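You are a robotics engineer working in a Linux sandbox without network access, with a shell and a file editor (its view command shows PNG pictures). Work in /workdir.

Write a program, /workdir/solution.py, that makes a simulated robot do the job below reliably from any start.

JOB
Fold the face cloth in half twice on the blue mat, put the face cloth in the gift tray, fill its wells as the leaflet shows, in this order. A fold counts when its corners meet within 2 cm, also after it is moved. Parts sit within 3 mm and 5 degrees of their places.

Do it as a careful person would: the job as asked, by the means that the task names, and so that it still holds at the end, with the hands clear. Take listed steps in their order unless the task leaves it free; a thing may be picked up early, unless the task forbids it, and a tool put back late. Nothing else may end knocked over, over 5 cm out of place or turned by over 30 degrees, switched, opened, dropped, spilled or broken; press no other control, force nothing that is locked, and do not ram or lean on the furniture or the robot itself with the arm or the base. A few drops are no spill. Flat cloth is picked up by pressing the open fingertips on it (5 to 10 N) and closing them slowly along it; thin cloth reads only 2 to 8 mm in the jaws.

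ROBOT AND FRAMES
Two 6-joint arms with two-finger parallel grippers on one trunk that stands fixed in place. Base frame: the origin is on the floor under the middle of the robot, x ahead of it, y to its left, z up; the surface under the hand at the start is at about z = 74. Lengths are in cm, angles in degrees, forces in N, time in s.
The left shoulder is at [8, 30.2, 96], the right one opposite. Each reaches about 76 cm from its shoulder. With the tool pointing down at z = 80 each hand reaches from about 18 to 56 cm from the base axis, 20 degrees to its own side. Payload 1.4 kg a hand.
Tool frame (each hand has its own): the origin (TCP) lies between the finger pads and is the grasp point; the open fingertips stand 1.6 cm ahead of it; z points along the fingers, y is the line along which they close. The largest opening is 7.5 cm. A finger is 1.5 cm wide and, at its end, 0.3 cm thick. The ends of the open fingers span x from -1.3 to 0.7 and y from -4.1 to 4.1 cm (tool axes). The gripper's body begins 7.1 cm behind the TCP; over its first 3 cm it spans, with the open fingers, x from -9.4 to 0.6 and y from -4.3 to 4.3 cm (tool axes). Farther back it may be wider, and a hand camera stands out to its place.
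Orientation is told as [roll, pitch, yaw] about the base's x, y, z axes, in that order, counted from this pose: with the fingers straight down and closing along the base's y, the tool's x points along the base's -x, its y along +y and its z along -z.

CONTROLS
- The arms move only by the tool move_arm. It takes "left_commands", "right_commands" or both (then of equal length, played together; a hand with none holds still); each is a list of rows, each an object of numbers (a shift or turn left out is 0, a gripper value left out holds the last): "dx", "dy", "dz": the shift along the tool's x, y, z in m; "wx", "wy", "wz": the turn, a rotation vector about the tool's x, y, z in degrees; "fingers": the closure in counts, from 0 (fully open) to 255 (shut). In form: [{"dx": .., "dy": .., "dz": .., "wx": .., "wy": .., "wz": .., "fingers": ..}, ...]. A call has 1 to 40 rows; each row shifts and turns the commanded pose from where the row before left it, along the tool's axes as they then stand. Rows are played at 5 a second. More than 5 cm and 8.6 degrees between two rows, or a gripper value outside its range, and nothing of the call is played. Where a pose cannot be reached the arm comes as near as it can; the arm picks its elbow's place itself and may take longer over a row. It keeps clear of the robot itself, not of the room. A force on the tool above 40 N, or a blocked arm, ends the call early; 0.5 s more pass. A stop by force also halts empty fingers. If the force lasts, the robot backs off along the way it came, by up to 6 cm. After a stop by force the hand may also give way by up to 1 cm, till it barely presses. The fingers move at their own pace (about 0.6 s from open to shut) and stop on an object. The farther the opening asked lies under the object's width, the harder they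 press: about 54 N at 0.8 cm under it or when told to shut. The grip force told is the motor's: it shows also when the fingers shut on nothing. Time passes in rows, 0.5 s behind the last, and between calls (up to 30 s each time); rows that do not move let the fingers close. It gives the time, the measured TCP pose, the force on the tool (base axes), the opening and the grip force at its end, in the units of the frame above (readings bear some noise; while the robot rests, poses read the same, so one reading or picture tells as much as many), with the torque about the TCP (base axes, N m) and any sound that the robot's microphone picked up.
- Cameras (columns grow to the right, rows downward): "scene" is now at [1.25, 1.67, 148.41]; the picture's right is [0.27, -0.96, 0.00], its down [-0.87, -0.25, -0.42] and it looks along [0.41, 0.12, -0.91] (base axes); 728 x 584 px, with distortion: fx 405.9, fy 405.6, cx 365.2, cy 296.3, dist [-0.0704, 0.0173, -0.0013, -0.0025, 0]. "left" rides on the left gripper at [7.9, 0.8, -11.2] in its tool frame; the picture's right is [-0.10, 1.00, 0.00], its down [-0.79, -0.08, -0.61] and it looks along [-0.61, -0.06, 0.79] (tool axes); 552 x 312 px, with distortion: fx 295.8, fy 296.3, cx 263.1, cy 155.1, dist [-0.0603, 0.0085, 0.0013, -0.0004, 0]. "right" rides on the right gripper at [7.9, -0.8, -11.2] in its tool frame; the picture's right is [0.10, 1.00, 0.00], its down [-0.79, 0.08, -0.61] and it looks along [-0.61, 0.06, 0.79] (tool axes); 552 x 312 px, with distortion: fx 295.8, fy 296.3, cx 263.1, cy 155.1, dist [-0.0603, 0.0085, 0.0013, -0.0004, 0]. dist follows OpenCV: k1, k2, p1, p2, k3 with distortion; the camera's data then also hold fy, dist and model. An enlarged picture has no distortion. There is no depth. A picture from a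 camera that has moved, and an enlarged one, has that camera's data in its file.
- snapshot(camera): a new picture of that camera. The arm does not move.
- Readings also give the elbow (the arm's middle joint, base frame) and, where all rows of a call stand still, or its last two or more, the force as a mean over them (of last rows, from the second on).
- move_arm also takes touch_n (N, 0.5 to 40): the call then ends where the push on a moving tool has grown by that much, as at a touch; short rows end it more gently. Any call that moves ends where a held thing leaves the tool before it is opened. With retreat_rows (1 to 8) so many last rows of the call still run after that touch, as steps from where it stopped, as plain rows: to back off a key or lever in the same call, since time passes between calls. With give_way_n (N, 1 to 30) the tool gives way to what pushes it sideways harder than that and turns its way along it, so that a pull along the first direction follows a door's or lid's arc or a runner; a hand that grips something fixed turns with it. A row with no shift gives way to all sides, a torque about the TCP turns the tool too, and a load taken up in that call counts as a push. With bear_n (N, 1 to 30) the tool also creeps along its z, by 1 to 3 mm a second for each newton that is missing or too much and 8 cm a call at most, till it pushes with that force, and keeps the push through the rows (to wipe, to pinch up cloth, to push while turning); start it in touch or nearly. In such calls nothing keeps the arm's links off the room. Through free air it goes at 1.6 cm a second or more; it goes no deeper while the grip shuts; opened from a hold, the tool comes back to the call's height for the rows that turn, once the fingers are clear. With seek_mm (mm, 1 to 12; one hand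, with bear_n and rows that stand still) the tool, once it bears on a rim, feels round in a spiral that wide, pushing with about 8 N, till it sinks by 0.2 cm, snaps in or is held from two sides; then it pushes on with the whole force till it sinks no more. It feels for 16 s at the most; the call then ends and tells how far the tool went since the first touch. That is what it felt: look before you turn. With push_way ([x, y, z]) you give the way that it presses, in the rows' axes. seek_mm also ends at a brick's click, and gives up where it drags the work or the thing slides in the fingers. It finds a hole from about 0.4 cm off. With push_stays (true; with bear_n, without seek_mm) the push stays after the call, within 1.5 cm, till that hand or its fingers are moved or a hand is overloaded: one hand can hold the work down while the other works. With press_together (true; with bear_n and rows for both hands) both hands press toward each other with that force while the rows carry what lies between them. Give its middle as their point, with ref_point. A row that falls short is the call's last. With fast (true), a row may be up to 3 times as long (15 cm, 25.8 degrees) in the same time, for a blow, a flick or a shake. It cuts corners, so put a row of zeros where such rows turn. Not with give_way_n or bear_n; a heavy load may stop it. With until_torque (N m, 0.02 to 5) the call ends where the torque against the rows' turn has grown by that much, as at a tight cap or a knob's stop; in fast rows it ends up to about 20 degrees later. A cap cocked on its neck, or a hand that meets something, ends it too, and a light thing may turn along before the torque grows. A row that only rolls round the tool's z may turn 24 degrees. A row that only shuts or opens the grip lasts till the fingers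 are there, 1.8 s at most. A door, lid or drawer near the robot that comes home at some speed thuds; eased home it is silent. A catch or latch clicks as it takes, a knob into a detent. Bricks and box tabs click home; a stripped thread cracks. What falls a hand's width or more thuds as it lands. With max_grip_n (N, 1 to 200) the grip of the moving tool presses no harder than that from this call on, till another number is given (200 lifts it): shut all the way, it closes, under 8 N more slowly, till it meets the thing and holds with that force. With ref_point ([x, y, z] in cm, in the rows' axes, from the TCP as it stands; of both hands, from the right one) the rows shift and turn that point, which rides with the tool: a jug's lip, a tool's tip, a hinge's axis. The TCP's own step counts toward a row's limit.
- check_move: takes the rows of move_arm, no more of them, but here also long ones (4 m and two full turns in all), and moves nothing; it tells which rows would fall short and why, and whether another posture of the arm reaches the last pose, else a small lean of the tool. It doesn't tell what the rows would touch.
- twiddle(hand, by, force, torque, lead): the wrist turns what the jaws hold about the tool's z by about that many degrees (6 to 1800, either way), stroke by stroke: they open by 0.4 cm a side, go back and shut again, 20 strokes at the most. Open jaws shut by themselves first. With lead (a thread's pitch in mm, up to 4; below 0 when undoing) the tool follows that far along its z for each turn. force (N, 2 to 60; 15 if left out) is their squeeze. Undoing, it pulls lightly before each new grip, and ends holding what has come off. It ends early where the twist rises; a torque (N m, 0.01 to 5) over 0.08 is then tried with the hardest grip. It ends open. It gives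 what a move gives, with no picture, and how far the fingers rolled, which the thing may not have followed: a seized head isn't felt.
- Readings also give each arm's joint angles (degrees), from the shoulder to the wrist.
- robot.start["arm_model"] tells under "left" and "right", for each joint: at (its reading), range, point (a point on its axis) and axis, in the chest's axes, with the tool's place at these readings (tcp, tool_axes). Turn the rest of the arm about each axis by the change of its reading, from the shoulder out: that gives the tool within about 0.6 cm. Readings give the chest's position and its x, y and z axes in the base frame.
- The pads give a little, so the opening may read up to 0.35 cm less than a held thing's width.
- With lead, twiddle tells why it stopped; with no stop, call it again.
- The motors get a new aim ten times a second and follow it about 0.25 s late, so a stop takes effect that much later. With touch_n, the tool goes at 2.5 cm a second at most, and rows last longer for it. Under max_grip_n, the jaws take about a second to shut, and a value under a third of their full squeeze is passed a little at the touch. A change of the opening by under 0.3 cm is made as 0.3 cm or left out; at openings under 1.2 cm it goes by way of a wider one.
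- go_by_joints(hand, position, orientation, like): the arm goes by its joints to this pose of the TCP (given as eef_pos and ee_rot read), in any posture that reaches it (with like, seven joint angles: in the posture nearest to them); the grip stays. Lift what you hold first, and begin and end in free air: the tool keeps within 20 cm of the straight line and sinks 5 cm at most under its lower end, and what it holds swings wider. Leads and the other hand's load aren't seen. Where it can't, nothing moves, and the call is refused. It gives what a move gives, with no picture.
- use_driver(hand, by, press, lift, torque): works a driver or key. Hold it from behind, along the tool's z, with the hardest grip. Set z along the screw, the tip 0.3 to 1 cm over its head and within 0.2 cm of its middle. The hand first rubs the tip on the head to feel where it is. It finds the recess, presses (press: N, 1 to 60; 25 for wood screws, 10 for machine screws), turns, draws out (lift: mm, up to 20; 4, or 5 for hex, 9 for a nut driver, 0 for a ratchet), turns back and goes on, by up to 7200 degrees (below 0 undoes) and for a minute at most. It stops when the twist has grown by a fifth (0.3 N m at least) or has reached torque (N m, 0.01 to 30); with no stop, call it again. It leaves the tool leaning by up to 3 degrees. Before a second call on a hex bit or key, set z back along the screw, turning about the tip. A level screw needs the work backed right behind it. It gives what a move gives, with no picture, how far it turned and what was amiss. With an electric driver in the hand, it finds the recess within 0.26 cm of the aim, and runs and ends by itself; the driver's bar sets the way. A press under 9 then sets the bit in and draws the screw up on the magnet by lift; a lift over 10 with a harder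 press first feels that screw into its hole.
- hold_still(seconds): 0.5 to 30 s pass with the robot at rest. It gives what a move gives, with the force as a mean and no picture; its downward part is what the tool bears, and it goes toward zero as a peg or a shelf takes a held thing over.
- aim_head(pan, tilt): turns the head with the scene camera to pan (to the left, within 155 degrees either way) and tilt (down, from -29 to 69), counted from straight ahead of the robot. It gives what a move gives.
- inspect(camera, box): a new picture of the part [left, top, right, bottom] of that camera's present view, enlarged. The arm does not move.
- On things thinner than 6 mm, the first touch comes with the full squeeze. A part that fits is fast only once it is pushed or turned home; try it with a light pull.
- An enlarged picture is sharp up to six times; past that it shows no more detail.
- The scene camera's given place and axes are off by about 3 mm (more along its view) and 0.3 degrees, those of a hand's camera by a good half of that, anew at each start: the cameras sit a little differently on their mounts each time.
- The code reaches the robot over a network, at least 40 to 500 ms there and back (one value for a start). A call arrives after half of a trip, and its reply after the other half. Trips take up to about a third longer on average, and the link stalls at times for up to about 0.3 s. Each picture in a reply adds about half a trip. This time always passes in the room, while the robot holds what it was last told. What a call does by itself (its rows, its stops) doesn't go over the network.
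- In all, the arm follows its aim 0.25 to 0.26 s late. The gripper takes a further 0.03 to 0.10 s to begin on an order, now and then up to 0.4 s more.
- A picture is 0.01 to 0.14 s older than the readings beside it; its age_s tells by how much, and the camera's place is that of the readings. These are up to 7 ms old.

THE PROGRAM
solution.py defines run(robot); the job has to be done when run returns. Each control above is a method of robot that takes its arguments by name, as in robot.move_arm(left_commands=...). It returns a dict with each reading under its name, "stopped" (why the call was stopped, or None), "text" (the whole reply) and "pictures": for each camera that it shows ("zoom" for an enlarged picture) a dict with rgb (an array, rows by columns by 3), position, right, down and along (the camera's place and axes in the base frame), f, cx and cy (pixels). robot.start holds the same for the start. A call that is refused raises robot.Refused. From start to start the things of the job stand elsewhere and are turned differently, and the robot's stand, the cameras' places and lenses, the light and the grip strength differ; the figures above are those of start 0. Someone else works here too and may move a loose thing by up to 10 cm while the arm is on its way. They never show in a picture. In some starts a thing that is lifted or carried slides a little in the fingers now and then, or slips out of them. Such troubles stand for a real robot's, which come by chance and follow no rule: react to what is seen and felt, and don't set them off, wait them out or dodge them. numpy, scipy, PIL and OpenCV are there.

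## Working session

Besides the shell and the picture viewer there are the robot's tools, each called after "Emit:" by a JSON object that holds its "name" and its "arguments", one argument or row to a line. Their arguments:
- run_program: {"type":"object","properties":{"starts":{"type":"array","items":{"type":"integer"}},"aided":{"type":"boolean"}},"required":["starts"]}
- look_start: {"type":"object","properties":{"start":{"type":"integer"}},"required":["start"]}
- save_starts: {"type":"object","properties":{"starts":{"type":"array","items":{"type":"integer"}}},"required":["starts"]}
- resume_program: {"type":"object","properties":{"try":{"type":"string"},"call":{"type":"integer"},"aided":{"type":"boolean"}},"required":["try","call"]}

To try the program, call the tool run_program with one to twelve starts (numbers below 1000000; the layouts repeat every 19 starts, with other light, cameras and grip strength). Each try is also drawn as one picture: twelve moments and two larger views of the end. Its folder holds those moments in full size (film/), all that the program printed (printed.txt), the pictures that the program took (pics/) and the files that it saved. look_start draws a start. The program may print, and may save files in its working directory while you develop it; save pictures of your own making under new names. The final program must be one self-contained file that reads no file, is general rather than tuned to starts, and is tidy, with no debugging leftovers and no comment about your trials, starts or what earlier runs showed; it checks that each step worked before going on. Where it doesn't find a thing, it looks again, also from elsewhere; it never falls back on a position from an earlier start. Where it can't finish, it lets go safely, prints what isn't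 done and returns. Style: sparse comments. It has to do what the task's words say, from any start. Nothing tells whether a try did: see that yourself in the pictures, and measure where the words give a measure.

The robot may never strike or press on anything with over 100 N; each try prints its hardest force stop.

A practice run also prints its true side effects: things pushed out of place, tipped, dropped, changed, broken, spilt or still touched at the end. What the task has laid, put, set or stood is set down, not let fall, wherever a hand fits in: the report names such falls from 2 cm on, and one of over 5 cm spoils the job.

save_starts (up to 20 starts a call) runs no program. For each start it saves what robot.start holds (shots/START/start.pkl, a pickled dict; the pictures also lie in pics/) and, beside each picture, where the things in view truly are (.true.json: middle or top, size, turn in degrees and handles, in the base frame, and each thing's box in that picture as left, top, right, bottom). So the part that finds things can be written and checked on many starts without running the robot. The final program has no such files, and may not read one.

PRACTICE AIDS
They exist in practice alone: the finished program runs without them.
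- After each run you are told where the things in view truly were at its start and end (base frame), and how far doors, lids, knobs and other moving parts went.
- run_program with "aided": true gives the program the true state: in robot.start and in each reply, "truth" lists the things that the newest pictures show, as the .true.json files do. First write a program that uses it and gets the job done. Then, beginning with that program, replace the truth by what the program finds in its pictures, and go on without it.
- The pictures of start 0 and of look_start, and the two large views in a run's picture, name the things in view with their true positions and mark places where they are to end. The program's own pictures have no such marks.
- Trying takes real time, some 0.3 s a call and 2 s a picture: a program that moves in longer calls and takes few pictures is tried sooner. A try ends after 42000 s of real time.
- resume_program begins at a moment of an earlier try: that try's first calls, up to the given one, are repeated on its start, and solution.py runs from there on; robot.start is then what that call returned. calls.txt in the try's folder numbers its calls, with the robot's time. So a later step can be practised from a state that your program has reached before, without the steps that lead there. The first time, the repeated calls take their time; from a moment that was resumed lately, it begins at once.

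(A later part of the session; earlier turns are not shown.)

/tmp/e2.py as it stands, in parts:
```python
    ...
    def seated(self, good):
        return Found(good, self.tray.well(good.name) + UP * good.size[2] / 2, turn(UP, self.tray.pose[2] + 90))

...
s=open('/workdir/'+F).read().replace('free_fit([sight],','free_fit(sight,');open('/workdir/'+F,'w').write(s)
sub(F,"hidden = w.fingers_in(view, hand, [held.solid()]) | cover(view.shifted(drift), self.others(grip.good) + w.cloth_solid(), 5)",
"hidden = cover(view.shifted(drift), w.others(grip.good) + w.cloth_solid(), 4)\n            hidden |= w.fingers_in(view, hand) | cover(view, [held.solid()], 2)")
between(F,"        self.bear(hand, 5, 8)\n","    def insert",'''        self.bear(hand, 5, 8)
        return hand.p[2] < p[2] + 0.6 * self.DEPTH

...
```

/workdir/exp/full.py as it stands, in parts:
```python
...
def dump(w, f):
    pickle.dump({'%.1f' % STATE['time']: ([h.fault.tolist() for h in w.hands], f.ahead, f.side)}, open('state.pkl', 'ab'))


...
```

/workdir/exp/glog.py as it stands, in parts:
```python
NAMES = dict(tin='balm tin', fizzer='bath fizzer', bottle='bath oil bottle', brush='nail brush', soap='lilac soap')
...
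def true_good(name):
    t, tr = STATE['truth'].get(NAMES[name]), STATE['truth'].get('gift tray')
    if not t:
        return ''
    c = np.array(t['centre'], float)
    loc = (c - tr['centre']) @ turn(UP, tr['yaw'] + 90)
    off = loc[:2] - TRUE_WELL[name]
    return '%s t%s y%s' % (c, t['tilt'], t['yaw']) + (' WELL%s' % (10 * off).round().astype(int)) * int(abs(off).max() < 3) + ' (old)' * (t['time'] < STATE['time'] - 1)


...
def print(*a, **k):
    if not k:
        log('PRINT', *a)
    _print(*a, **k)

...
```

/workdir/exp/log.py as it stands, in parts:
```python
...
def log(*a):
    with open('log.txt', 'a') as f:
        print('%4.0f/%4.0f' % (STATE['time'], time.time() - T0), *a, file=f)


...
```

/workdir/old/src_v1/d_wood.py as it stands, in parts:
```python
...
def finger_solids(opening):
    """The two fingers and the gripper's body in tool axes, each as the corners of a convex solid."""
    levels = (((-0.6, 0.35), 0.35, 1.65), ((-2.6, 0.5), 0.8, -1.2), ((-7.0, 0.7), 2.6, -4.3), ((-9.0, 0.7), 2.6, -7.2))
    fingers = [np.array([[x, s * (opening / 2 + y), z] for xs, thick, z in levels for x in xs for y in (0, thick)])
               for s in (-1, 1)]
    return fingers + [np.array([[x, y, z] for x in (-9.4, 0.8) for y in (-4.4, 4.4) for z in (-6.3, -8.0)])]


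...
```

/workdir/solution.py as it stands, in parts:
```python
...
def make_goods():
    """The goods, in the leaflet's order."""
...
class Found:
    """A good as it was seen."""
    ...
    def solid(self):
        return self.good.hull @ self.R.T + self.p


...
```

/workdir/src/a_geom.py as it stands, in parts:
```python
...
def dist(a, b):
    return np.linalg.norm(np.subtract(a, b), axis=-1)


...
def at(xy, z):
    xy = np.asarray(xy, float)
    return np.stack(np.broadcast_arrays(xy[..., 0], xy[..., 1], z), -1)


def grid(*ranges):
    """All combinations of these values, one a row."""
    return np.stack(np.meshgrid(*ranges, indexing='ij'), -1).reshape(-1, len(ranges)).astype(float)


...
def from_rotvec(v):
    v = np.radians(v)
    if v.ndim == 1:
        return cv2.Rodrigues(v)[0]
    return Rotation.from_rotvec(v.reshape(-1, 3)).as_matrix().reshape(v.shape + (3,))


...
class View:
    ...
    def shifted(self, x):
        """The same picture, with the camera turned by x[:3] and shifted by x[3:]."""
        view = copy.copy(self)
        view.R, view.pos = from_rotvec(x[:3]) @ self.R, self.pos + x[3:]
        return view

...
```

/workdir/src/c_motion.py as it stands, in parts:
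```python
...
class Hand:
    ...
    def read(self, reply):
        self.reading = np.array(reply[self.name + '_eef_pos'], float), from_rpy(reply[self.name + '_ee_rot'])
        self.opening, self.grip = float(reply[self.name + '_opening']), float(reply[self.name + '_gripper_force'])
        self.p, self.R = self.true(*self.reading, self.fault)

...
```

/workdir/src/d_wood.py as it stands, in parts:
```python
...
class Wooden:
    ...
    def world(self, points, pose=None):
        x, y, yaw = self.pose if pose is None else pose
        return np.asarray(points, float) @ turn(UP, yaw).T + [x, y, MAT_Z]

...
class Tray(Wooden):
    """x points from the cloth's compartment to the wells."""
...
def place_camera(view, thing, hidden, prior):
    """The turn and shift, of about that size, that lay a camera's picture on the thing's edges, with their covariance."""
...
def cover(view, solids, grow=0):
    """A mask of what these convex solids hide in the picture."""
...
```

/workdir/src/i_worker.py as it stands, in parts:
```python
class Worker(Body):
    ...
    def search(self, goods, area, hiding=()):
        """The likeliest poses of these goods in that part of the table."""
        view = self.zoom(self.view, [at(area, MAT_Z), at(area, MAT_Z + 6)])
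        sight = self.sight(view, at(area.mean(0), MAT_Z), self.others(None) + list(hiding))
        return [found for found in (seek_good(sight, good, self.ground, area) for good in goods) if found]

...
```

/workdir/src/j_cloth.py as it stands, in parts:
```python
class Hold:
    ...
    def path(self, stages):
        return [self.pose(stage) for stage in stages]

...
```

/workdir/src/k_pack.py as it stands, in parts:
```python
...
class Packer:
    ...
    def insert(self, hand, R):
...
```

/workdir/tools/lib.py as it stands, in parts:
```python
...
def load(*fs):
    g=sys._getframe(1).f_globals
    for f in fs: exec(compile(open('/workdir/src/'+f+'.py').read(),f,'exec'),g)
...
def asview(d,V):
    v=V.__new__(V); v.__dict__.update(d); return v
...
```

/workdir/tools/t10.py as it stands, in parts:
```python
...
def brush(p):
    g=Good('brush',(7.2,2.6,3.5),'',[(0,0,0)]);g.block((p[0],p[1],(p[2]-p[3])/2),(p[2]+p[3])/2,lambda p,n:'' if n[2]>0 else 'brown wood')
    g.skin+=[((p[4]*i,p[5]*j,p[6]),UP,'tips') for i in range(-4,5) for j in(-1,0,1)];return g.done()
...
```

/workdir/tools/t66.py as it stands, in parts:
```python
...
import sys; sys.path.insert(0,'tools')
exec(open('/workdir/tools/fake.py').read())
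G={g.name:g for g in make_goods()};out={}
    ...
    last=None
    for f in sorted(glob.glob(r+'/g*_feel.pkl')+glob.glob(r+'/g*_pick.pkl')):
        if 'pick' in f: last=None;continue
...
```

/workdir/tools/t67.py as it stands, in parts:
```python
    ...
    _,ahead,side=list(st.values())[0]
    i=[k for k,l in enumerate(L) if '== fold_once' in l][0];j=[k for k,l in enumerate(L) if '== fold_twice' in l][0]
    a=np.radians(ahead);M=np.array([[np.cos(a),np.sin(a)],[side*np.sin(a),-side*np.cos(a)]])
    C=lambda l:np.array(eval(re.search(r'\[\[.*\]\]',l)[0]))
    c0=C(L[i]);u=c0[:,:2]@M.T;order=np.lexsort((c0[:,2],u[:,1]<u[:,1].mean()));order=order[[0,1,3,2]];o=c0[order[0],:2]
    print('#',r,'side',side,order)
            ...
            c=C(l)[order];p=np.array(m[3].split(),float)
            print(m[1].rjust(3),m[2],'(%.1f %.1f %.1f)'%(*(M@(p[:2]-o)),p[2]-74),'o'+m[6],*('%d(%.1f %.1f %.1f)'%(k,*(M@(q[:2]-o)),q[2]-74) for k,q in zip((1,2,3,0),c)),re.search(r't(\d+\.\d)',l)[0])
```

```bash
cd /workdir && sed -e "s/== fold_twice/== to_tray/; s/== fold_once/== fold_twice/; s/c0=C(L\[i\]);/c0=C([l for l in L if '== fold_once' in l][0]);/; s/o=c0\[order\[0\],:2\]/o=C(L[i])[order[0],:2]/" tools/t67.py | sed "s/for k,q in zip((1,2,3,0),c))/for k,q in zip((1,2,3,0),c))/; s/\*(M@(q\[:2\]-o)),q\[2\]-74/*(M@(q[:2]-(o if k==1 else c[0,:2]))),q[2]-74/" > tools/t71.py && python3 tools/t71.py runs/031_start146 runs/031_start133 runs/031_start135 | grep -v "^ 7r\|^..r . .* 2[45]\..) o"
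```

```text
# runs/031_start146 side 1 [1 2 3 0]
24r r (2.6 -3.7 6.2) o7.50 1(0.0 0.0 0.4) 2(0.3 -0.0 1.0) 3(1.1 0.7 1.9) 0(1.4 -0.8 2.5) t77.1
          sighted right 0.17 [31.6 -0.5 74. ] -4 lean 0
 1r r (2.5 -4.0 3.6) o7.50 1(0.0 0.0 0.4) 2(0.3 -0.0 1.0) 3(1.1 0.7 1.9) 0(1.4 -0.8 2.5) t77.1
 1r r (2.3 -3.6 3.4) o7.50 1(0.0 0.0 0.4) 2(0.3 -0.0 1.0) 3(1.1 0.7 1.9) 0(1.3 -0.7 2.3) t77.0
 1r r (2.5 -3.9 3.7) o7.50 1(0.0 0.0 0.4) 2(0.3 -0.0 1.0) 3(1.1 0.7 1.9) 0(1.4 -0.8 2.5) t77.1
 1r r (2.4 -3.8 3.7) o7.50 1(0.0 0.0 0.4) 2(0.3 -0.0 1.0) 3(1.1 0.7 1.9) 0(1.4 -0.8 2.5) t77.1
10r r (5.8 -3.4 2.5) o1.27 1(4.5 -0.6 0.8) 2(-0.1 -0.4 1.2) 3(-0.4 1.1 3.2) 0(0.7 0.4 5.0) t79.0
 1r r (5.9 -3.5 3.3) o1.26 1(4.5 -0.6 1.4) 2(-0.0 -0.4 1.8) 3(-0.3 1.1 3.8) 0(0.8 0.4 5.7) t79.7
11r r (11.1 -3.5 15.4) o1.24 1(9.9 -0.9 13.1) 2(-0.1 -0.4 13.4) 3(-0.8 1.2 15.5) 0(-0.1 0.5 17.3) t91.4
 1r r (11.3 -3.7 16.6) o1.24 1(10.2 -0.8 14.2) 2(-0.1 -0.4 14.6) 3(-0.8 1.1 16.7) 0(-0.2 0.4 18.5) t92.5
15r r (4.0 18.4 16.3) o1.24 1(2.7 21.0 14.0) 2(-0.1 -0.5 14.4) 3(-0.8 1.2 16.5) 0(-0.2 0.5 18.3) t92.4
10r r (-1.0 18.0 6.4) o1.24 1(-2.0 20.6 4.1) 2(-0.2 -0.4 4.4) 3(-0.9 1.2 6.5) 0(-0.3 0.6 8.3) t82.4
 4r r (-1.9 17.9 4.2) o1.15 1(-3.2 20.7 2.7) 2(-0.1 -0.4 3.0) 3(-0.0 1.1 5.2) 0(1.2 0.3 6.7) t80.7
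 1r r (-2.8 18.2 4.0) o1.12 1(-4.1 21.0 2.6) 2(-0.1 -0.4 2.9) 3(-0.0 1.1 5.1) 0(1.4 0.3 6.6) t80.6
 1r r (-3.0 18.3 3.4) o1.12 1(-4.2 21.1 2.0) 2(-0.2 -0.4 2.3) 3(-0.1 1.0 4.6) 0(1.3 0.2 6.0) t80.0
 8r r (-5.7 18.5 3.4) o7.23 1(-5.2 22.1 0.8) 2(-1.6 0.1 1.4) 3(-1.2 0.9 2.4) 0(-0.9 -0.3 3.4) t77.9
 4r r (-6.3 18.6 9.2) o7.21 1(-5.8 22.1 0.8) 2(-1.6 -0.1 1.2) 3(-1.4 0.5 2.0) 0(-1.3 -0.8 3.0) t77.8
18r r (-3.6 39.6 23.8) o7.21 1(-5.8 22.1 0.8) 2(-1.6 -0.1 1.2) 3(-1.4 0.5 2.0) 0(-1.3 -0.8 3.0) t77.8
# runs/031_start133 side 1 [1 2 3 0]
20r r (2.7 -2.4 6.4) o7.50 1(0.0 0.0 0.7) 2(0.5 -0.3 1.2) 3(1.5 2.0 1.7) 0(0.8 -0.4 2.8) t78.1
          sighted right 0.19 [25.1  9.5 74. ] -2 lean 0
 1r r (2.5 -2.4 3.9) o7.50 1(0.0 0.0 0.7) 2(0.5 -0.3 1.2) 3(1.5 2.0 1.7) 0(0.8 -0.4 2.8) t78.1
 1r r (2.7 -2.4 3.5) o7.50 1(0.0 0.0 0.7) 2(0.5 -0.3 1.2) 3(1.5 2.0 1.6) 0(0.9 -0.4 2.8) t78.2
 1r r (2.6 -2.4 3.5) o7.50 1(0.0 0.0 0.7) 2(0.5 -0.3 1.2) 3(1.5 2.0 1.6) 0(0.9 -0.4 2.8) t78.2
10r r (5.8 -2.2 3.2) o1.16 1(5.3 -0.1 2.3) 2(-0.0 -0.2 2.8) 3(-0.5 1.8 5.2) 0(-0.5 -0.6 6.0) t80.0
 1r r (5.8 -2.3 3.8) o1.13 1(5.3 -0.2 2.7) 2(-0.0 -0.2 3.2) 3(-0.5 1.8 5.6) 0(-0.5 -0.6 6.4) t80.4
11r r (11.3 -2.1 15.5) o1.12 1(10.7 -0.4 14.2) 2(-0.1 -0.2 14.7) 3(-1.2 1.8 17.0) 0(-1.4 -0.6 17.8) t91.8
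 1r r (11.4 -2.4 16.9) o1.12 1(11.1 -0.4 15.6) 2(-0.2 -0.3 16.0) 3(-1.3 1.7 18.3) 0(-1.5 -0.7 19.1) t93.1
15r r (18.8 19.2 16.8) o1.11 1(18.2 21.1 15.7) 2(-0.1 -0.2 16.2) 3(-0.9 1.9 18.5) 0(-1.5 -0.5 19.3) t93.3
10r r (13.9 19.5 6.6) o1.11 1(13.5 21.6 5.6) 2(-0.2 -0.2 6.1) 3(-1.0 1.9 8.4) 0(-1.6 -0.5 9.2) t83.2
 4r r (13.0 19.6 4.5) o1.11 1(12.5 21.5 3.7) 2(-0.0 -0.2 4.2) 3(0.3 1.8 6.8) 0(-0.0 -0.6 7.6) t81.6
 1r r (12.2 19.7 4.2) o1.11 1(11.9 21.6 3.4) 2(-0.0 -0.2 3.9) 3(0.4 1.8 6.5) 0(0.1 -0.6 7.3) t81.3
 1r r (12.1 19.8 3.7) o1.11 1(11.7 21.7 3.1) 2(-0.0 -0.2 3.5) 3(0.4 1.8 6.1) 0(0.2 -0.6 6.9) t80.9
 8r r (9.0 20.2 3.4) o7.22 1(7.4 22.2 0.8) 2(0.4 -0.3 1.4) 3(1.0 1.9 1.5) 0(-0.1 -0.4 2.5) t78.1
 4r r (8.4 20.4 9.1) o7.20 1(7.0 22.0 0.8) 2(0.3 -0.3 1.3) 3(0.8 1.9 1.5) 0(-0.6 -0.8 2.3) t78.1
18r r (1.2 50.6 23.9) o7.20 1(7.0 22.0 0.8) 2(0.3 -0.3 1.3) 3(0.8 1.9 1.5) 0(-0.6 -0.8 2.3) t78.1
# runs/031_start135 side 1 [1 2 3 0]
22r l (2.4 -3.6 6.6) o7.50 1(0.0 0.0 0.3) 2(0.3 0.8 0.9) 3(0.2 0.5 1.7) 0(0.6 -0.2 2.9) t77.1
          sighted left 0.38 [30.7 20.2 74. ] 3 lean 0
 1r l (2.0 -3.6 3.9) o7.50 1(0.0 0.0 0.3) 2(0.3 0.8 0.9) 3(0.2 0.5 1.7) 0(0.6 -0.2 2.9) t77.1
 1r l (2.1 -3.9 3.6) o7.50 1(0.0 0.0 0.3) 2(0.3 0.8 0.9) 3(0.2 0.5 1.7) 0(0.6 -0.2 2.9) t77.1
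 1r l (2.3 -4.0 3.6) o7.50 1(0.0 0.0 0.3) 2(0.3 0.8 0.9) 3(0.2 0.5 1.7) 0(0.6 -0.2 2.9) t77.1
 1r l (2.3 -3.9 3.6) o7.50 1(0.0 0.0 0.3) 2(0.3 0.8 0.9) 3(0.2 0.5 1.7) 0(0.6 -0.2 2.9) t77.1
10r l (5.8 -3.4 2.0) o1.29 1(4.1 -1.0 0.3) 2(-0.3 1.7 1.8) 3(-0.5 1.1 2.8) 0(-0.1 1.0 4.7) t78.7
 1r l (5.6 -3.7 3.1) o1.26 1(3.8 -1.3 1.3) 2(-0.2 1.7 2.8) 3(-0.5 1.1 3.8) 0(0.0 1.0 5.7) t79.7
12r l (10.5 -4.0 15.8) o1.23 1(9.1 -1.7 13.4) 2(-0.5 1.8 14.8) 3(-0.9 1.4 15.8) 0(-0.6 1.4 18.0) t92.4
 1r l (11.1 -4.0 16.6) o1.23 1(9.8 -1.7 14.2) 2(-0.5 1.7 15.7) 3(-1.0 1.3 16.7) 0(-0.8 1.3 18.8) t93.3
30r l (-10.6 12.1 16.6) o1.15 1(-9.6 10.5 14.0) 2(0.2 -1.5 15.3) 3(0.7 -1.1 16.6) 0(0.4 -0.7 18.4) t92.9
10r l (-5.2 11.8 6.7) o1.15 1(-4.3 10.3 4.1) 2(0.3 -1.5 5.4) 3(0.9 -1.1 6.8) 0(0.5 -0.7 8.5) t83.0
 4r l (-3.6 11.8 4.1) o1.12 1(-1.8 10.2 1.6) 2(-0.0 -1.3 3.1) 3(-0.1 -1.1 4.9) 0(-1.2 -0.7 6.4) t80.4
 1r l (-3.7 11.9 4.0) o1.12 1(-1.9 10.2 1.6) 2(-0.0 -1.3 3.1) 3(-0.1 -1.0 4.9) 0(-1.2 -0.7 6.4) t80.4
 1r l (-3.6 11.7 3.6) o1.12 1(-1.7 10.1 1.4) 2(0.1 -1.2 2.9) 3(-0.2 -1.0 4.7) 0(-1.3 -0.7 6.2) t80.2
 8r l (-0.5 11.6 3.6) o7.17 1(1.0 8.5 0.8) 2(-0.2 -0.8 1.3) 3(0.2 -0.3 1.9) 0(-0.0 0.1 2.5) t77.5
 4r l (-0.5 11.7 9.1) o7.17 1(1.1 8.5 0.8) 2(-0.3 -0.8 1.3) 3(0.1 -0.4 1.9) 0(0.1 0.2 2.5) t77.6
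```

```bash
cd /workdir && grep -n "PLAN brush" runs/031_start143/log.txt | head -3 | cut -c1-200; awk '/PLAN brush/{n++} n>=1 && n<=2' runs/031_start143/log.txt | sed 's#/ *[0-9]* # #' | cut -c1-190 | grep -v "wood\|try_well$" | sed -n 1,75p
```

```text
307: 430/1256 PLAN brush [44.3 47.6 76.3] tilt 11 s1.43 [44.5 48.3 76.4] t10 y105.0 -> left yaw 285 lean 10 w2.6 fit 1.0 [30.8 21.  75.8]
329: 469/1320 PLAN brush [31.  20.9 75.6] tilt 0 s1.34 [31.3 21.5 75.7] t0 y105.0 -> right yaw 106 lean 30 w2.6 fit 0.9 None
396: 544/1495 PLAN brush [30.4 21.5 75.6] tilt 0 s1.35 [30.6 22.  75.7] t0 y105.0 -> right yaw 106 lean 30 w2.6 fit 0.9 None
 430 PLAN brush [44.3 47.6 76.3] tilt 11 s1.43 [44.5 48.3 76.4] t10 y105.0 -> left yaw 285 lean 10 w2.6 fit 1.0 [30.8 21.  75.8]
 436    1r  l[-8.8 59.4 99.5] e[-3 -2  5] Fz2 o4.37 [44.5 48.3 76.4] t10 y105.0
 443    30r  l[43.8 47.5 83.7] e[ 0 -2  3] Fz-0 o4.37 [44.5 48.3 76.4] t10 y105.0
 443     pick d[-4  4  0] r[1 0 1] s1.43 [44.5 48.3 76.4] t10 y105.0
 444    2r  l[43.4 47.9 81.3] e[-2 -3  3] Fz-1 o4.37 [44.5 48.3 76.4] t10 y105.0
 445    1r  l[43.6 48.  80.9] e[ 0 -1 -1] Fz1 o4.37 [44.5 48.3 76.4] t10 y105.0
 445     pick d[-1  1  0] r[ 0  1 -1] s1.20 [44.5 48.3 76.4] t10 y105.0
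 447    1r  l[43.8 48.2 79.3] e[ 2  0 -1] Fz1 o4.37 [44.5 48.3 76.4] t10 y105.0
 448    1r  l[43.8 48.3 79.3] e[ 2  1 -1] Fz0 o4.37 [44.5 48.3 76.4] t10 y105.0
 448    2r  l[43.7 48.3 77.6] e[0 0 1] Fz2 o4.37 [44.5 48.3 76.4] t10 y105.0
 450    1r max_grip_n  l[43.7 48.4 77.6] e[-1  1  0] Fz2 o2.52 [44.4 48.3 76.4] t10 y106.0
 451    1r  l[43.6 48.3 79. ] e[-1 -1 -4] Fz-2 o2.52 [44.3 48.3 77.7] t10 y106.0
 454    14r  l[30.4 21.6 78.4] e[-2  0  0] Fz1 o2.52 [31.1 21.6 77.3] t0 y105.0
 454     feel d[ 1  0 -2] r[0 0 0] s0.95 [31.1 21.7 77.3] t0 y105.0
 456    2r  l[30.4 21.5 77. ] e[-2  1 -1] Fz1 o2.52 [31.2 21.6 75.9] t0 y105.0
 457    1r  l[30.5 21.5 77. ] e[-1  1 -1] Fz0 o2.52 [31.2 21.5 75.8] t0 y105.0
 459    6r bear_n  l[30.5 21.5 76.9] e[0 0 0] Fz4 o2.52 [31.3 21.5 75.8] t0 y105.0
 461    1r  l[30.6 21.5 76.9] e[0 0 0] Fz0 o4.40 [31.3 21.5 75.7] t0 y105.0
 462    4r  l[30.4 21.8 82.5] e[ 0 -1 -4] Fz-2 o4.40 [31.3 21.5 75.7] t0 y105.0
 469    30r  l[-8.4 59.7 99.3] e[1 0 3] Fz-1 o4.40 [31.3 21.5 75.7] t0 y105.0
 469 PLAN brush [31.  20.9 75.6] tilt 0 s1.34 [31.3 21.5 75.7] t0 y105.0 -> right yaw 106 lean 30 w2.6 fit 0.9 None
 474    1r  r[ 25.7 -43.9  98.3] e[ 0 -2  3] Fz-0 o4.33 [31.3 21.5 75.7] t0 y105.0
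 479    23r  r[32.2 17.4 82. ] e[1 1 2] Fz0 o4.33 [31.3 21.5 75.7] t0 y105.0
 479     pick d[-4  7  6] r[1 2 0] s1.07 [31.3 21.5 75.7] t0 y105.0
 481    2r  r[31.1 19.2 80.2] e[-2 -1  0] Fz0 o4.33 [31.3 21.5 75.7] t0 y105.0
 482    1r  r[31.4 19.5 80.3] e[1 2 1] Fz0 o4.33 [31.3 21.5 75.7] t0 y105.0
 482     pick d[ 0 -2  4] r[ 0 -2  0] s1.13 [31.3 21.5 75.7] t0 y105.0
 483    1r  r[31.1 19.8 79. ] e[ 1  0 -1] Fz-1 o4.33 [31.3 21.5 75.7] t0 y105.0
 484    2r  r[31.  20.7 77.5] e[2 0 0] Fz1 o4.33 [31.3 21.5 75.7] t0 y105.0
 485    1r  r[30.8 20.6 77.1] e[ 0 -1 -4] Fz-2 o4.33 [31.3 21.5 75.7] t0 y105.0
 486    1r  r[30.9 20.7 77.6] e[1 0 0] Fz-1 o4.33 [31.3 21.5 75.7] t0 y105.0
 487    1r max_grip_n  r[30.8 20.7 77.7] e[0 0 1] Fz-0 o2.52 [31.4 21.5 75.9] t0 y106.0
 489    2r  r[30.8 20.8 82.3] e[ 0  1 -3] Fz-2 o2.52 [31.3 21.8 80.5] t0 y107.0
 492    15r  r[ 51.5 -11.   81.4] e[ 0 -3  1] Fz0 o2.52 [52.4 -9.7 80.7] t1 y72.0 WELL[ 3 -3]
 492     feel d[-2 -1 -7] r[0 0 0] s0.97 [52.4 -9.7 80.7] t1 y72.0 WELL[ 3 -3]
 492     tray x[-0.2 -0.2 -0.3  0.  -0.3  0.1] sd[2.4 3.3 1.6 0.8 0.7 0.5]
 492     well d[ -2   8 -48] r[-1  0 -1] s0.00 [52.4 -9.7 80.7] t1 y72.0 WELL[ 3 -3]
 495    6r  r[ 51.3 -10.   79.4] e[-1  3  3] Fz1 o2.52 [52.1 -8.7 78.7] t1 y73.0 WELL[-2  6]
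 495     feel d[0 1 0] r[0 0 0] s0.97 [52.1 -8.7 78.7] t1 y73.0 WELL[-2  6]
 495     tray x[ 0.   0.  -0.1  0.  -0.1 -0. ] sd[1.5 1.4 1.3 0.4 0.4 0.3]
 495     well d[  1  -2 -29] r[0 0 0] s0.00 [52.1 -8.7 78.7] t1 y73.0 WELL[-2  6]
 497    3r  r[ 51.1 -10.2  78.2] e[-2  0 -1] Fz1 o2.52 [51.9 -8.8 77.5] t1 y73.0 WELL[-4  4]
 498    4r  r[ 51.4 -10.2  78.3] e[0 0 0] Fz0 o2.52 [52.1 -8.7 77.6] t1 y73.0 WELL[-2  6]
 498     AIM brush right lean 30 w 2.6 [6. 3.]
 500    8r bear_n  r[ 51.4 -10.   78. ] e[0 0 0] Fz6 o2.52 [52.2 -8.7 77.4] t2 y73.0 WELL[-2  6]
 500 < try_well 1.4055433447686596
 502    5r  r[51.4 -9.9 78.1] e[ 0 -1 -2] Fz5 o2.52 [52.2 -8.7 77.4] t1 y72.0 WELL[-2  6]
 502     AIM brush right lean 30 w 2.6 [6. 2.]
 504    8r bear_n  r[51.4 -9.9 78. ] e[0 0 0] Fz6 o2.52 [52.3 -8.7 77.4] t2 y72.0 WELL[-1  6]
 504 < try_well 1.4461801995407768
 506    5r  r[ 51.4 -10.2  78.1] e[ 1  2 -2] Fz0 o2.52 [52.1 -8.8 77.4] t1 y73.0 WELL[-2  5]
 507    4r  r[ 51.1 -10.5  78.3] e[-2 -1  0] Fz1 o2.52 [51.8 -9.1 77.6] t1 y73.0 WELL[-4  1]
 508    4r  r[ 51.4 -10.5  78.2] e[ 1 -1 -1] Fz1 o2.52 [52.1 -9.1 77.5] t1 y73.0 WELL[-1  2]
 510    4r  r[ 51.2 -10.6  78.3] e[-1 -2 -1] Fz-1 o2.52 [51.9 -9.2 77.5] t1 y73.0 WELL[-3  0]
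 510     AIM brush right lean 30 w 2.6 [0. 3.]
 512    8r bear_n  r[ 51.1 -10.6  78.1] e[0 0 0] Fz6 o2.52 [51.9 -9.2 77.5] t1 y73.0 WELL[-3  0]
 512 < try_well 1.5840943289612852
 514    5r  r[ 51.2 -10.   78.2] e[ 1  0 -1] Fz4 o2.52 [52.  -8.8 77.5] t2 y73.0 WELL[-3  5]
 514     AIM brush right lean 30 w 2.6 [5. 3.]
 516    8r bear_n  r[ 51.1 -10.   78.1] e[0 0 0] Fz6 o2.52 [52.  -8.8 77.5] t2 y73.0 WELL[-3  5]
 516 < try_well 1.5943944695287087
 517    4r  r[ 51.5 -10.2  78. ] e[-1  0 -3] Fz3 o2.52 [52.2 -8.8 77.4] t2 y73.0 WELL[-1  5]
 517     AIM brush right lean 30 w 2.6 [5. 1.]
 520    8r bear_n  r[ 51.5 -10.1  77.9] e[0 0 0] Fz6 o2.52 [52.3 -8.7 77.3] t2 y73.0 WELL[-1  6]
 520 < try_well 1.3760611519431762
 520 PRINT Trying again, as the brush did not go into its well.
 520 > back_off
 520    1r  r[ 51.6 -10.2  80.1] e[ 1 -1 -8] Fz-1 o2.52 [52.3 -8.8 79.3] t2 y73.0 WELL[0 5]
 524    16r  r[ 33.4 -42.9  89. ] e[ 3 -3  5] Fz-0 o2.52 [ 35.  -41.8  88.5] t3 y24.0
 524 > tray_moved
 524 < tray_moved False
 532    31r  r[30.  20.9 78.2] e[-8  4  6] Fz0 o2.52 [30.4 21.8 76.5] t0 y106.0
 532     feel d[ 1  0 -1] r[ 0  0 -1] s0.83 [30.4 21.8 76.5] t0 y106.0
 533    2r  r[30.1 21.  77.3] e[-7  4  9] Fz6 o2.52 [30.5 22.  75.8] t0 y105.0
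 534    1r  r[30.4 20.9 77.1] e[-4  3  7] Fz12 o2.52 [30.6 22.  75.8] t2 y105.0
```

```bash
cd /workdir && grep "== ready" runs/031_start143/log.txt | cut -c1-250; python3 - <<'EOF'
import glob,cv2,numpy as np
fs=sorted(glob.glob('/workdir/runs/031_start143/g*brush.png'))[:9]
print([f[-20:] for f in fs])
ims=[cv2.imread(f) for f in fs[3:7]]
ims=[cv2.resize(i[:200,150:400],None,fx=3,fy=3,interpolation=cv2.INTER_CUBIC) for i in ims]
cv2.imwrite('/tmp/v.png',np.vstack([np.hstack(ims[:2]),np.hstack(ims[2:])]))
EOF
```

```text
  61/ 126 == ready (3, array([-0. ,  0.2,  0.1,  1.6,  0.6,  1. ])) (3, array([-0.2, -0.3,  0.2,  0.3,  0. , -1.8])) tin 1.27 brush 1.23 fizzer 1.22 bottle 1.20 soap 0.98
['/g025_pick_brush.png', '/g026_pick_brush.png', '/g027_feel_brush.png', '/g028_pick_brush.png', '/g029_pick_brush.png', '/g030_feel_brush.png', '/g032_feel_brush.png', '/g034_feel_brush.png', '/g035_pick_brush.png']
```

View /tmp/v.png

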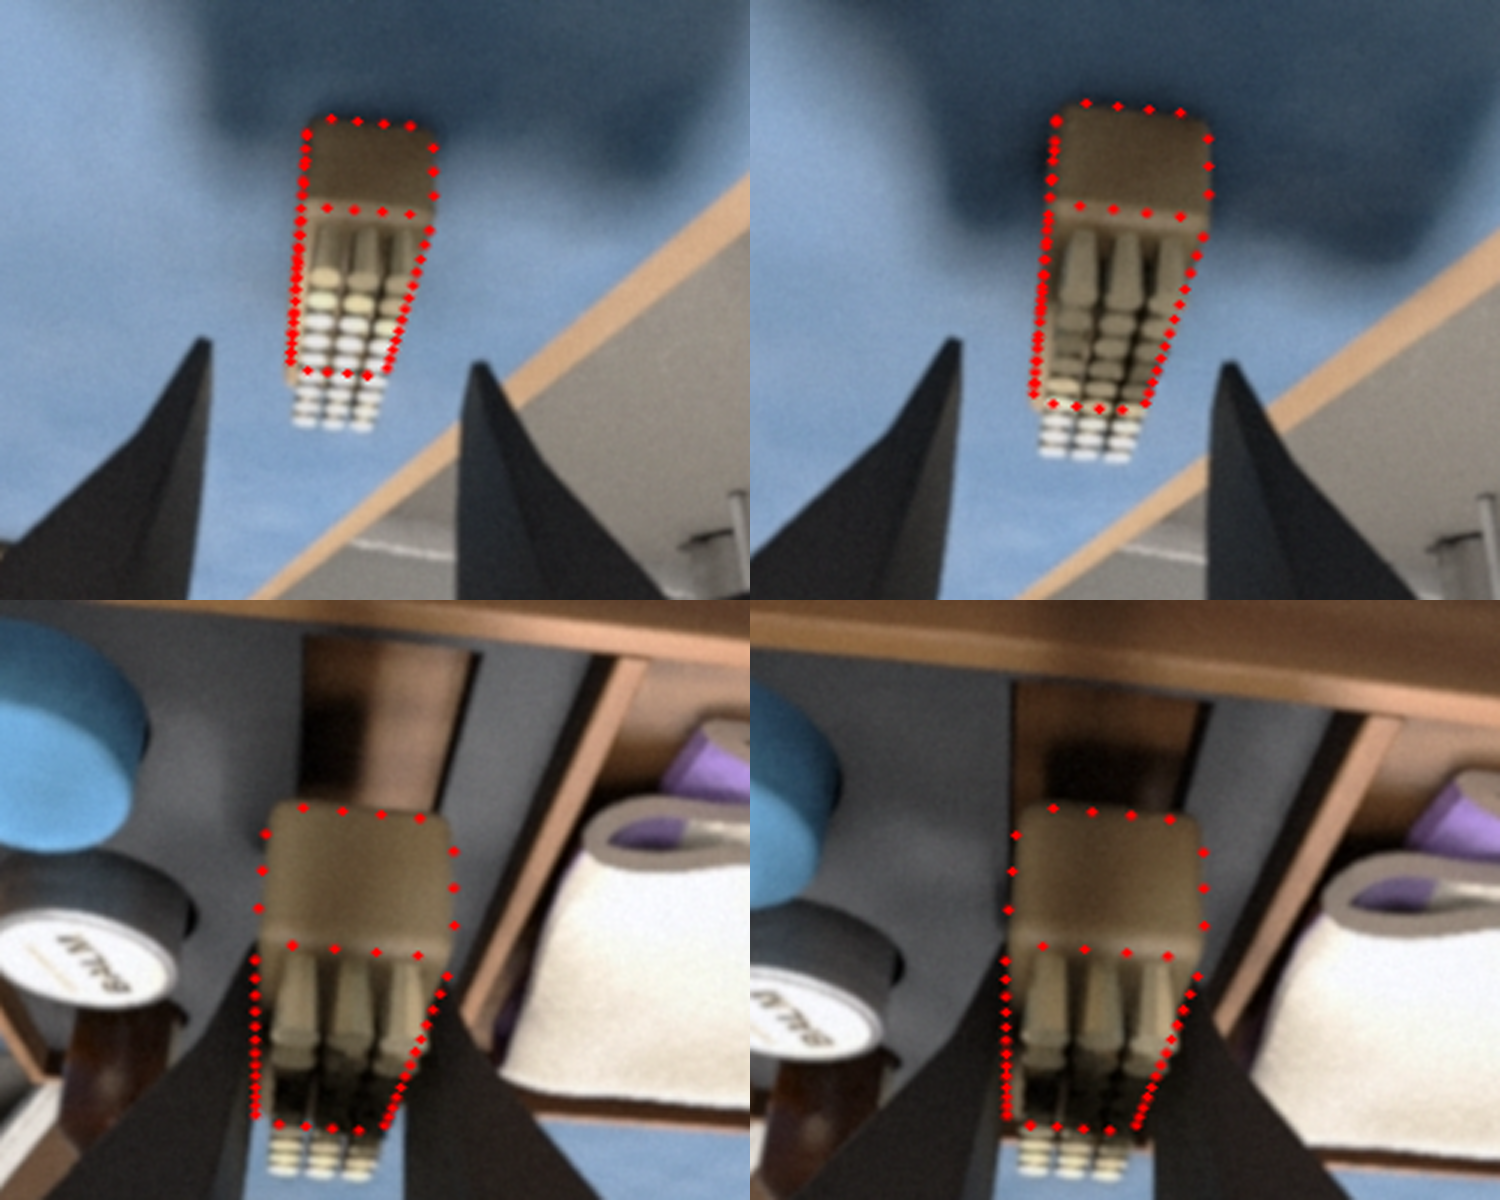

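```bash
cd /workdir && cat > tools/t72.py <<'EOF'
"""insertions: aim error and depth of each try"""
import sys,re
for r in sys.argv[1:]:
    L=open('/workdir/'+r+'/log.txt').read().split('\n');out=[];cur=None
    for k,l in enumerate(L):
        if ' feel d' in l: fs=re.search(r' s(\d\.\d+)',l)[1]
        if ' well d' in l: cur=None
        m=re.search(r'AIM (\w+) (\w)\w+ lean (\S+) w (\S+) \[(.*)\]',l)
        if m:
            h=re.search(r'try_well (\S+)',L[k+2]);e=','.join('%d'%float(x) for x in m[5].split())
            if cur is None: cur=['%s %s%s s%s'%(m[1][:3],m[2],m[3],fs)];out.append(cur)
            cur.append('(%s)%s'%(e,'%.1f'%float(h[1]) if h else '?'))
    print(r[-7:],' | '.join(' '.join(c) for c in out))
EOF
python3 tools/t72.py runs/031_start*; grep -h " seat " runs/031_start*/log.txt | awk '{print $(NF>0?1:1)}' >/dev/null; grep -h " seat " runs/031_start*/log.txt | sed 's/.* seat //; s/ \[ *[0-9]*\.[0-9].*WELL/ W/' | sort | awk '{printf "%s | ", $0; if (NR%3==0) print ""}'
```

```text
tart133 tin l40 s1.19 (-6,-3)-0.1 | fiz r20 s1.27 (-13,-2)-0.1 | bot l30 s0.81 (2,1)-0.2 | bru r10 s0.93 (1,2)1.2 (4,0)1.2 (-1,1)0.2 | soa l30 s1.23 (3,0)0.1
tart135 tin l10 s1.16 (-2,1)0.3 | fiz l20 s1.21 (-2,1)-0.3 | bot l10 s1.08 (-1,1)0.1 | bru l10 s1.06 (-1,1)0.0 | soa l30 s1.19 (2,0)1.2 (3,2)1.2 (-1,1)0.1
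tart140 tin l40 s0.98 (0,0)-0.1 | fiz r10 s1.31 (0,0)0.2 | bot l30 s0.84 (2,1)0.9 (4,0)1.2 (-2,2)0.0 | bru r10 s1.15 (1,-1)0.1 | soa l30 s1.23 (-1,2)-0.2
tart143 tin l40 s1.11 (-2,1)-0.1 | fiz r30 s1.09 (-2,3)0.4 (0,1)0.4 (-5,1)0.3 | bot l40 s0.85 (1,1)0.9 (3,0)0.9 (-1,-1)0.0 | bru r30 s0.97 (6,3)1.4 (6,2)1.4 (0,3)1.6 (5,3)1.6 (5,1)1.4 | bru r30 s0.90 (6,2)1.6 (8,1)1.6 (3,2)1.5 (6,4)1.6 (8,0)1.6 | bru r30 s0.90 (7,1)1.9 (10,1)1.8 (1,3)1.9 (8,2)1.8 (7,0)1.8 | bru r30 s0.88 (5,1)1.6 (8,1)1.6 (3,2)1.6 (5,4)1.6 (5,-2)1.6 | bru r30 s0.86 (5,1)1.8 (8,0)1.8 (5,2)1.8 (5,2)1.8 (5,0)1.8 | bru r30 s0.88 (7,2)1.6 (9,2)1.6 (4,2)1.6 (5,4)1.7 (6,1)1.6 | bru r30 s0.85 (5,-1)1.5 (6,1)1.6 (1,0)1.5 (3,4)1.6 (5,-1)1.5
tart146 tin r10 s0.97 (-1,0)0.2 | fiz r30 s1.06 (3,2)0.2 | bot r10 s1.14 (1,1)0.0 | bru r10 s0.96 (2,0)1.1 (5,-1)1.1 (-1,0)0.4 (2,2)1.1 (3,-3)1.1 (0,0)0.4 | soa r10 s1.23 (3,1)1.3 (6,1)1.3 (2,2)0.1
tart147 tin r10 s0.98 (-2,-1)0.2 | fiz r10 s1.27 (1,-1)0.2 | bot r10 s1.16 (2,-2)0.1 | bru r10 s0.91 (0,0)0.6 (3,0)1.4 (-2,0)1.3 (2,3)1.3 (0,-3)1.3 (0,-1)0.6 | soa r10 s1.25 (1,-2)0.3
bottle in 1.29 (1.3) free 1.32 d[ 4  0 -2] t3 W[ 2 -1] | bottle in 1.30 (0.7) free 1.31 d[ 3  1 -5] t1 W[-1  2] | bottle in 1.31 (1.5) free 1.33 d[ 6 -3 -8] t1 W[ 1 -1] | 
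bottle in 1.32 (1.1) free 1.34 d[ 7 -3 -8] t1 W[1 1] | bottle in 1.33 (1.0) free 1.35 d[ 4  0 -2] t1 W[ 2 -1] | bottle in 1.34 (0.9) free 1.34 d[ 3  1 -6] t0 W[-1  2] | 
bottle in 1.34 (1.4) free 1.36 d[ 2 -2 -3] t1 W[ 1 -1] | bottle in 1.35 (0.5) free 1.36 d[ 2  0 -2] t1 W[0 1] | bottle in 1.35 (0.8) free 1.35 d[ 3  0 -2] t1 W[ 1 -1] | 
bottle in 1.35 (1.0) free 1.37 d[ 5 -2 -5] t1 W[1 1] | bottle in 1.37 (0.4) free 1.38 d[ 2  0 -2] t1 W[1 1] | brush in 1.49 (0.5) free 1.51 d[ 5 -3 -9] t3 W[1 0] | 
brush in 1.49 (0.5) free 1.54 d[ 2 -4 -5] t7 W[1 0] | brush in 1.49 (1.1) free 1.62 d[ 1 -3 -4] t5 W[-2  1] | brush in 1.50 (1.4) free 1.51 d[ 2 -4 -6] t4 W[ 1 -1] | 
brush in 1.51 (1.4) free 1.57 d[ 2 -5 -6] t6 W[ 1 -1] | brush in 1.52 (1.6) free 1.62 d[ 1 -3 -4] t5 W[-1  1] | brush in 1.59 (0.8) free 1.63 d[ 1 -1 -1] t3 W[0 0] | 
brush in 1.59 (0.8) free 1.63 d[ 1 -1 -1] t4 W[0 0] | brush in 1.70 (0.5) free 1.72 d[ 0  0 -2] t3 W[1 1] | brush in 1.71 (0.4) free 1.74 d[ 0  0 -2] t3 W[1 1] | 
fizzer in 1.38 (0.2) free 1.39 d[0 0 1] t2 W[0 0] | fizzer in 1.38 (0.8) free 1.39 d[0 1 1] t3 W[0 1] | fizzer in 1.38 (0.9) free 1.39 d[0 1 1] t3 W[0 1] | 
fizzer in 1.38 (1.3) free 1.39 d[ 0 -1  1] t2 W[-1 -2] | fizzer in 1.38 (1.6) free 1.39 d[-1 -1  1] t3 [ 49.  -22.3  76.1] t0 y79.0 WELL[-1 -2] | fizzer in 1.38 (1.7) free 1.40 d[-1 -1  1] t2 [ 49.  -22.2  76.1] t0 y79.0 WELL[-1 -1] | 
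fizzer in 1.39 (0.2) free 1.39 d[0 0 1] t3 W[0 0] | fizzer in 1.39 (0.7) free 1.39 d[0 1 0] t2 W[1 2] | fizzer in 1.39 (0.7) free 1.39 d[0 1 0] t2 W[1 2] | 
fizzer in 1.39 (0.8) free 1.40 d[0 1 1] t3 W[-1  0] | fizzer in 1.39 (1.2) free 1.40 d[-1 -1  1] t3 W[-1 -2] | soap in 1.25 (1.0) free 1.31 d[ 4  1 -2] t6 W[1 1] | 
soap in 1.26 (2.2) free 1.33 d[ 5 -3 -3] t6 W[ 1 -1] | soap in 1.29 (0.8) free 1.31 d[ 8 -3 -9] t6 [ 42.  -15.1  76.8] t180 y-92.0 WELL[0 1] | soap in 1.30 (1.5) free 1.34 d[ 5 -1 -2] t8 W[2 1] | 
soap in 1.30 (2.0) free 1.36 d[ 5 -2 -2] t6 W[ 1 -2] | tin in 1.35 (2.2) free 1.37 d[-1 -2 -1] t1 W[ 0 -2] | tin in 1.36 (0.7) free 1.38 d[ 0 -1  0] t1 W[ 2 -2] | 
tin in 1.36 (0.7) free 1.38 d[0 0 1] t1 W[ 1 -1] | tin in 1.36 (1.7) free 1.37 d[-2  0  1] t1 W[-2  0] | tin in 1.36 (1.8) free 1.38 d[-2  0  1] t2 W[-2  1] | 
tin in 1.36 (2.1) free 1.37 d[-1 -2 -1] t1 W[ 0 -2] | tin in 1.37 (0.5) free 1.36 d[1 0 0] t1 W[2 0] | tin in 1.37 (1.1) free 1.38 d[-1  1  0] t1 [ 48.  -19.8  75.9] t0 y-144.0 WELL[1 2] | 
tin in 1.37 (1.1) free 1.38 d[-1  1  0] t1 [ 48.  -19.8  75.9] t0 y-144.0 WELL[1 2] | tin in 1.37 (1.3) free 1.38 d[-2  0  0] t1 [56.  -7.9 75.9] t0 y12.0 WELL[-2 -1] | tin in 1.37 (1.4) free 1.38 d[-2 -1  0] t1 [56.  -7.9 75.9] t0 y12.0 WELL[-2 -1] | 
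```

```bash
cd /workdir; grep -l "seek_mm" -r exp old 2>/dev/null | head; grep -h -B1 -A1 "seek_mm" data/r02[2-7]*/log.txt | cut -c1-200 | head -30
```

```text
exp/_r.py
exp/r3.py
```

```bash
cd /workdir && for r in 146 147 143; do grep -A2 "AIM bru\|AIM fiz" runs/031_start$r/log.txt | grep "bear_n\|try_well" | sed 's#/ *[0-9]* # #' | paste - - | awk -v r=$r '{ $1=""; print r, $0}' | sed 's/8r bear_n//; s/e\[0 0 0\]//' | cut -c1-125 | awk '$NF<1.0 || NR<3'; done
```

```text
146   r[ 47.5 -26.2 77.4]  Fz9 o3.63 [ 47.8 -26.2 76.4] t1 y-140.0 WELL[1 2] 522 < try_well 0.2452546062831118
146   r[ 41.7 -23.8 78.4]  Fz5 o2.50 [ 41.6 -24.4 77.4] t1 y-92.0 WELL[0 2] 716 < try_well 1.1476902939214995
146   r[ 41.7 -24.1 77.7]  Fz0 o2.50 [ 41.6 -24.7 76.7] t1 y-91.0 WELL[ 0 -1] 730 < try_well 0.4325489388320847
146   r[ 41.7 -24.2 77.6]  Fz1 o2.50 [ 41.7 -24.7 76.6] t1 y-92.0 WELL[ 1 -1] 745 < try_well 0.3807382350269535
147   r[ 48.3 -24.8 77.5]  Fz6 o3.63 [ 48.6 -24.4 76.4] t1 y-1.0 WELL[2 0] 382 < try_well 0.222768279290392
147   r[ 42.1 -23.1 77.5]  Fz9 o2.51 [ 42.3 -22.9 76.7] t0 y90.0 WELL[0 1] 759 < try_well 0.5976079377118282
147   r[ 42.1 -23.1 77.5]  Fz7 o2.51 [ 42.4 -23. 76.7] t1 y90.0 WELL[1 0] 790 < try_well 0.5805532734124057
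143   r[ 56.9 -13. 77.5]  Fz5 o3.63 [ 57.4 -12.5 76.6] t1 y54.0 WELL[-1 0] 354 < try_well 0.36521134770599417
143   r[ 56.9 -12.9 77.5]  Fz8 o3.63 [ 57.4 -12.5 76.6] t1 y54.0 WELL[-1 0] 358 < try_well 0.3658637503335882
143   r[ 56.7 -13.2 77.4]  Fz8 o3.63 [ 57.2 -12.7 76.6] t2 y54.0 WELL[-2 -2] 367 < try_well 0.28309923755523414
```

```bash
cd /workdir && grep -n "def place_camera" -A32 src/d_wood.py | head -60; cat > tools/t73.py <<'EOF'
"""cache: held goods over the tray, with their true place in the frame of the picture"""
import sys; sys.path.insert(0,'tools')
exec(open('/workdir/tools/fake.py').read())
G={g.name:g for g in make_goods()};out=pickle.load(open('data/held.pkl','rb')) if os.path.exists('data/held.pkl') else {}
for r in sys.argv[1:]:
    for f in sorted(glob.glob(r+'/g*_feel.pkl')):
        if f in out: continue
        d=pickle.load(open(f,'rb'));t=d['truth'][NAMES[d['name']]];tr=d['truth']['gift tray']
        if dist(t['centre'][:2],tr['centre'][:2])>17 or t['tilt']>10 and t['tilt']<170 or t['time']<max(x['time'] for x in d['truth'].values())-.5: continue
        tray=Tray(d['tray']);c=np.array(t['centre'])+at(d['tray'][:2]-np.array(tr['centre'][:2]),0)
        v=asview(d['view'],View);p,R=d['p'],d['R'];fing=cover(v,[s@R.T+p for s in finger_solids(d['o'])],4)
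        oth=[seated(G[n],tray).solid() for n in list(G)[:list(G).index(d['name'])]]+[tray.world(grid((-14.7,1.7),(-8.2,8.2),(0.5,4.0)))]
        drift=np.zeros(6);ok=True
        for prior in((.6,.4),(.25,.15)):
            pl=place_camera(v.shifted(drift),tray,fing|cover(v,[Found(G[d['name']],*d['seen']).solid()],2)|cover(v.shifted(drift),oth,4),prior)
            if pl is None: ok=False;break
            drift=drift+pl[0]
        if ok: out[f]=v.pos+from_rotvec(-drift[:3])@(c-v.pos-drift[3:])
pickle.dump(out,open('data/held.pkl','wb'));print(len(out))
EOF
python3 tools/t73.py data/r029_* data/r031_*
```

```text
191:def place_camera(view, thing, hidden, prior):
192-    """The turn and shift, of about that size, that lay a camera's picture on the thing's edges, with their covariance."""
193-    p, n, which = thing.edges(thing.local(view.pos))
194-    keep = view.holds(thing.world(p), -30)
195-    p, n, which = thing.world(p[keep]), n[keep] @ turn(UP, thing.pose[2]).T, which[keep]
196-    if len(p) < 30:
197-        return None
198-    rough, prior = prior[0] > 1, np.repeat(prior, 3)
199-    steps = np.linspace(-1.3, 1.3, 13) if rough else np.linspace(-2, 2, 9)
200-    tries = np.roll(np.pad(grid(steps, steps, steps), ((0, 0), (0, 3))), 0 if rough else 3, 1) * prior
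201-    px = view.project((p - view.pos - tries[:, None, 3:]) @ from_rotvec(tries[:, :3]) + view.pos)
202-    soft, sharp, normal = thing.tones(view, 2.0), thing.tones(view, 0.8), edge_normals(view, p, n)[1]
203-    gain = dot(sample(soft, px - 4 * normal) - sample(soft, px + 4 * normal), which).clip(-0.12, 0.12)
204-    x = tries[(gain * (sample(hidden, px) == 0)).sum(1).argmax()]
205-    for reach in (12, 8) * rough + (6, 4, 3, 2):
206-        hit, normal, ok, seen = edge_hits(view.shifted(x), sharp, p, n, which, reach, hidden)
207-        x, covariance, off = robust_fit(lambda x: dot(view.shifted(x).project(p[ok]) - hit[ok], normal[ok]), x, prior, reach / 4)
208-    agree = (abs(off) < 1.2).sum()
209-    return (x, covariance) if agree > max(0.55 * seen.sum(), 60 if rough else 25) else None
210-
211-
212-def cover(view, solids, grow=0):
213-    """A mask of what these convex solids hide in the picture."""
214-    mask = np.zeros((view.h, view.w), np.uint8)
215-    for solid in solids:
216-        depth = (solid - view.pos) @ view.R[:, 2] - 3
217-        front, behind = solid[depth > 0], solid[depth <= 0]
218-        share = depth[depth > 0, None] / (depth[depth > 0, None] - depth[depth <= 0])
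219-        cut = front[:, None] + (behind - front[:, None]) * share[..., None]
220-        if len(front):
221-            px = view.project(np.vstack([front, cut.reshape(-1, 3)]))
222-            cv2.fillConvexPoly(mask, cv2.convexHull(np.round(px * 8).astype(np.int32)), 1, shift=3)
223-    return cv2.dilate(mask, np.ones((2 * grow + 1,) * 2, np.uint8)) if grow else mask
130
```

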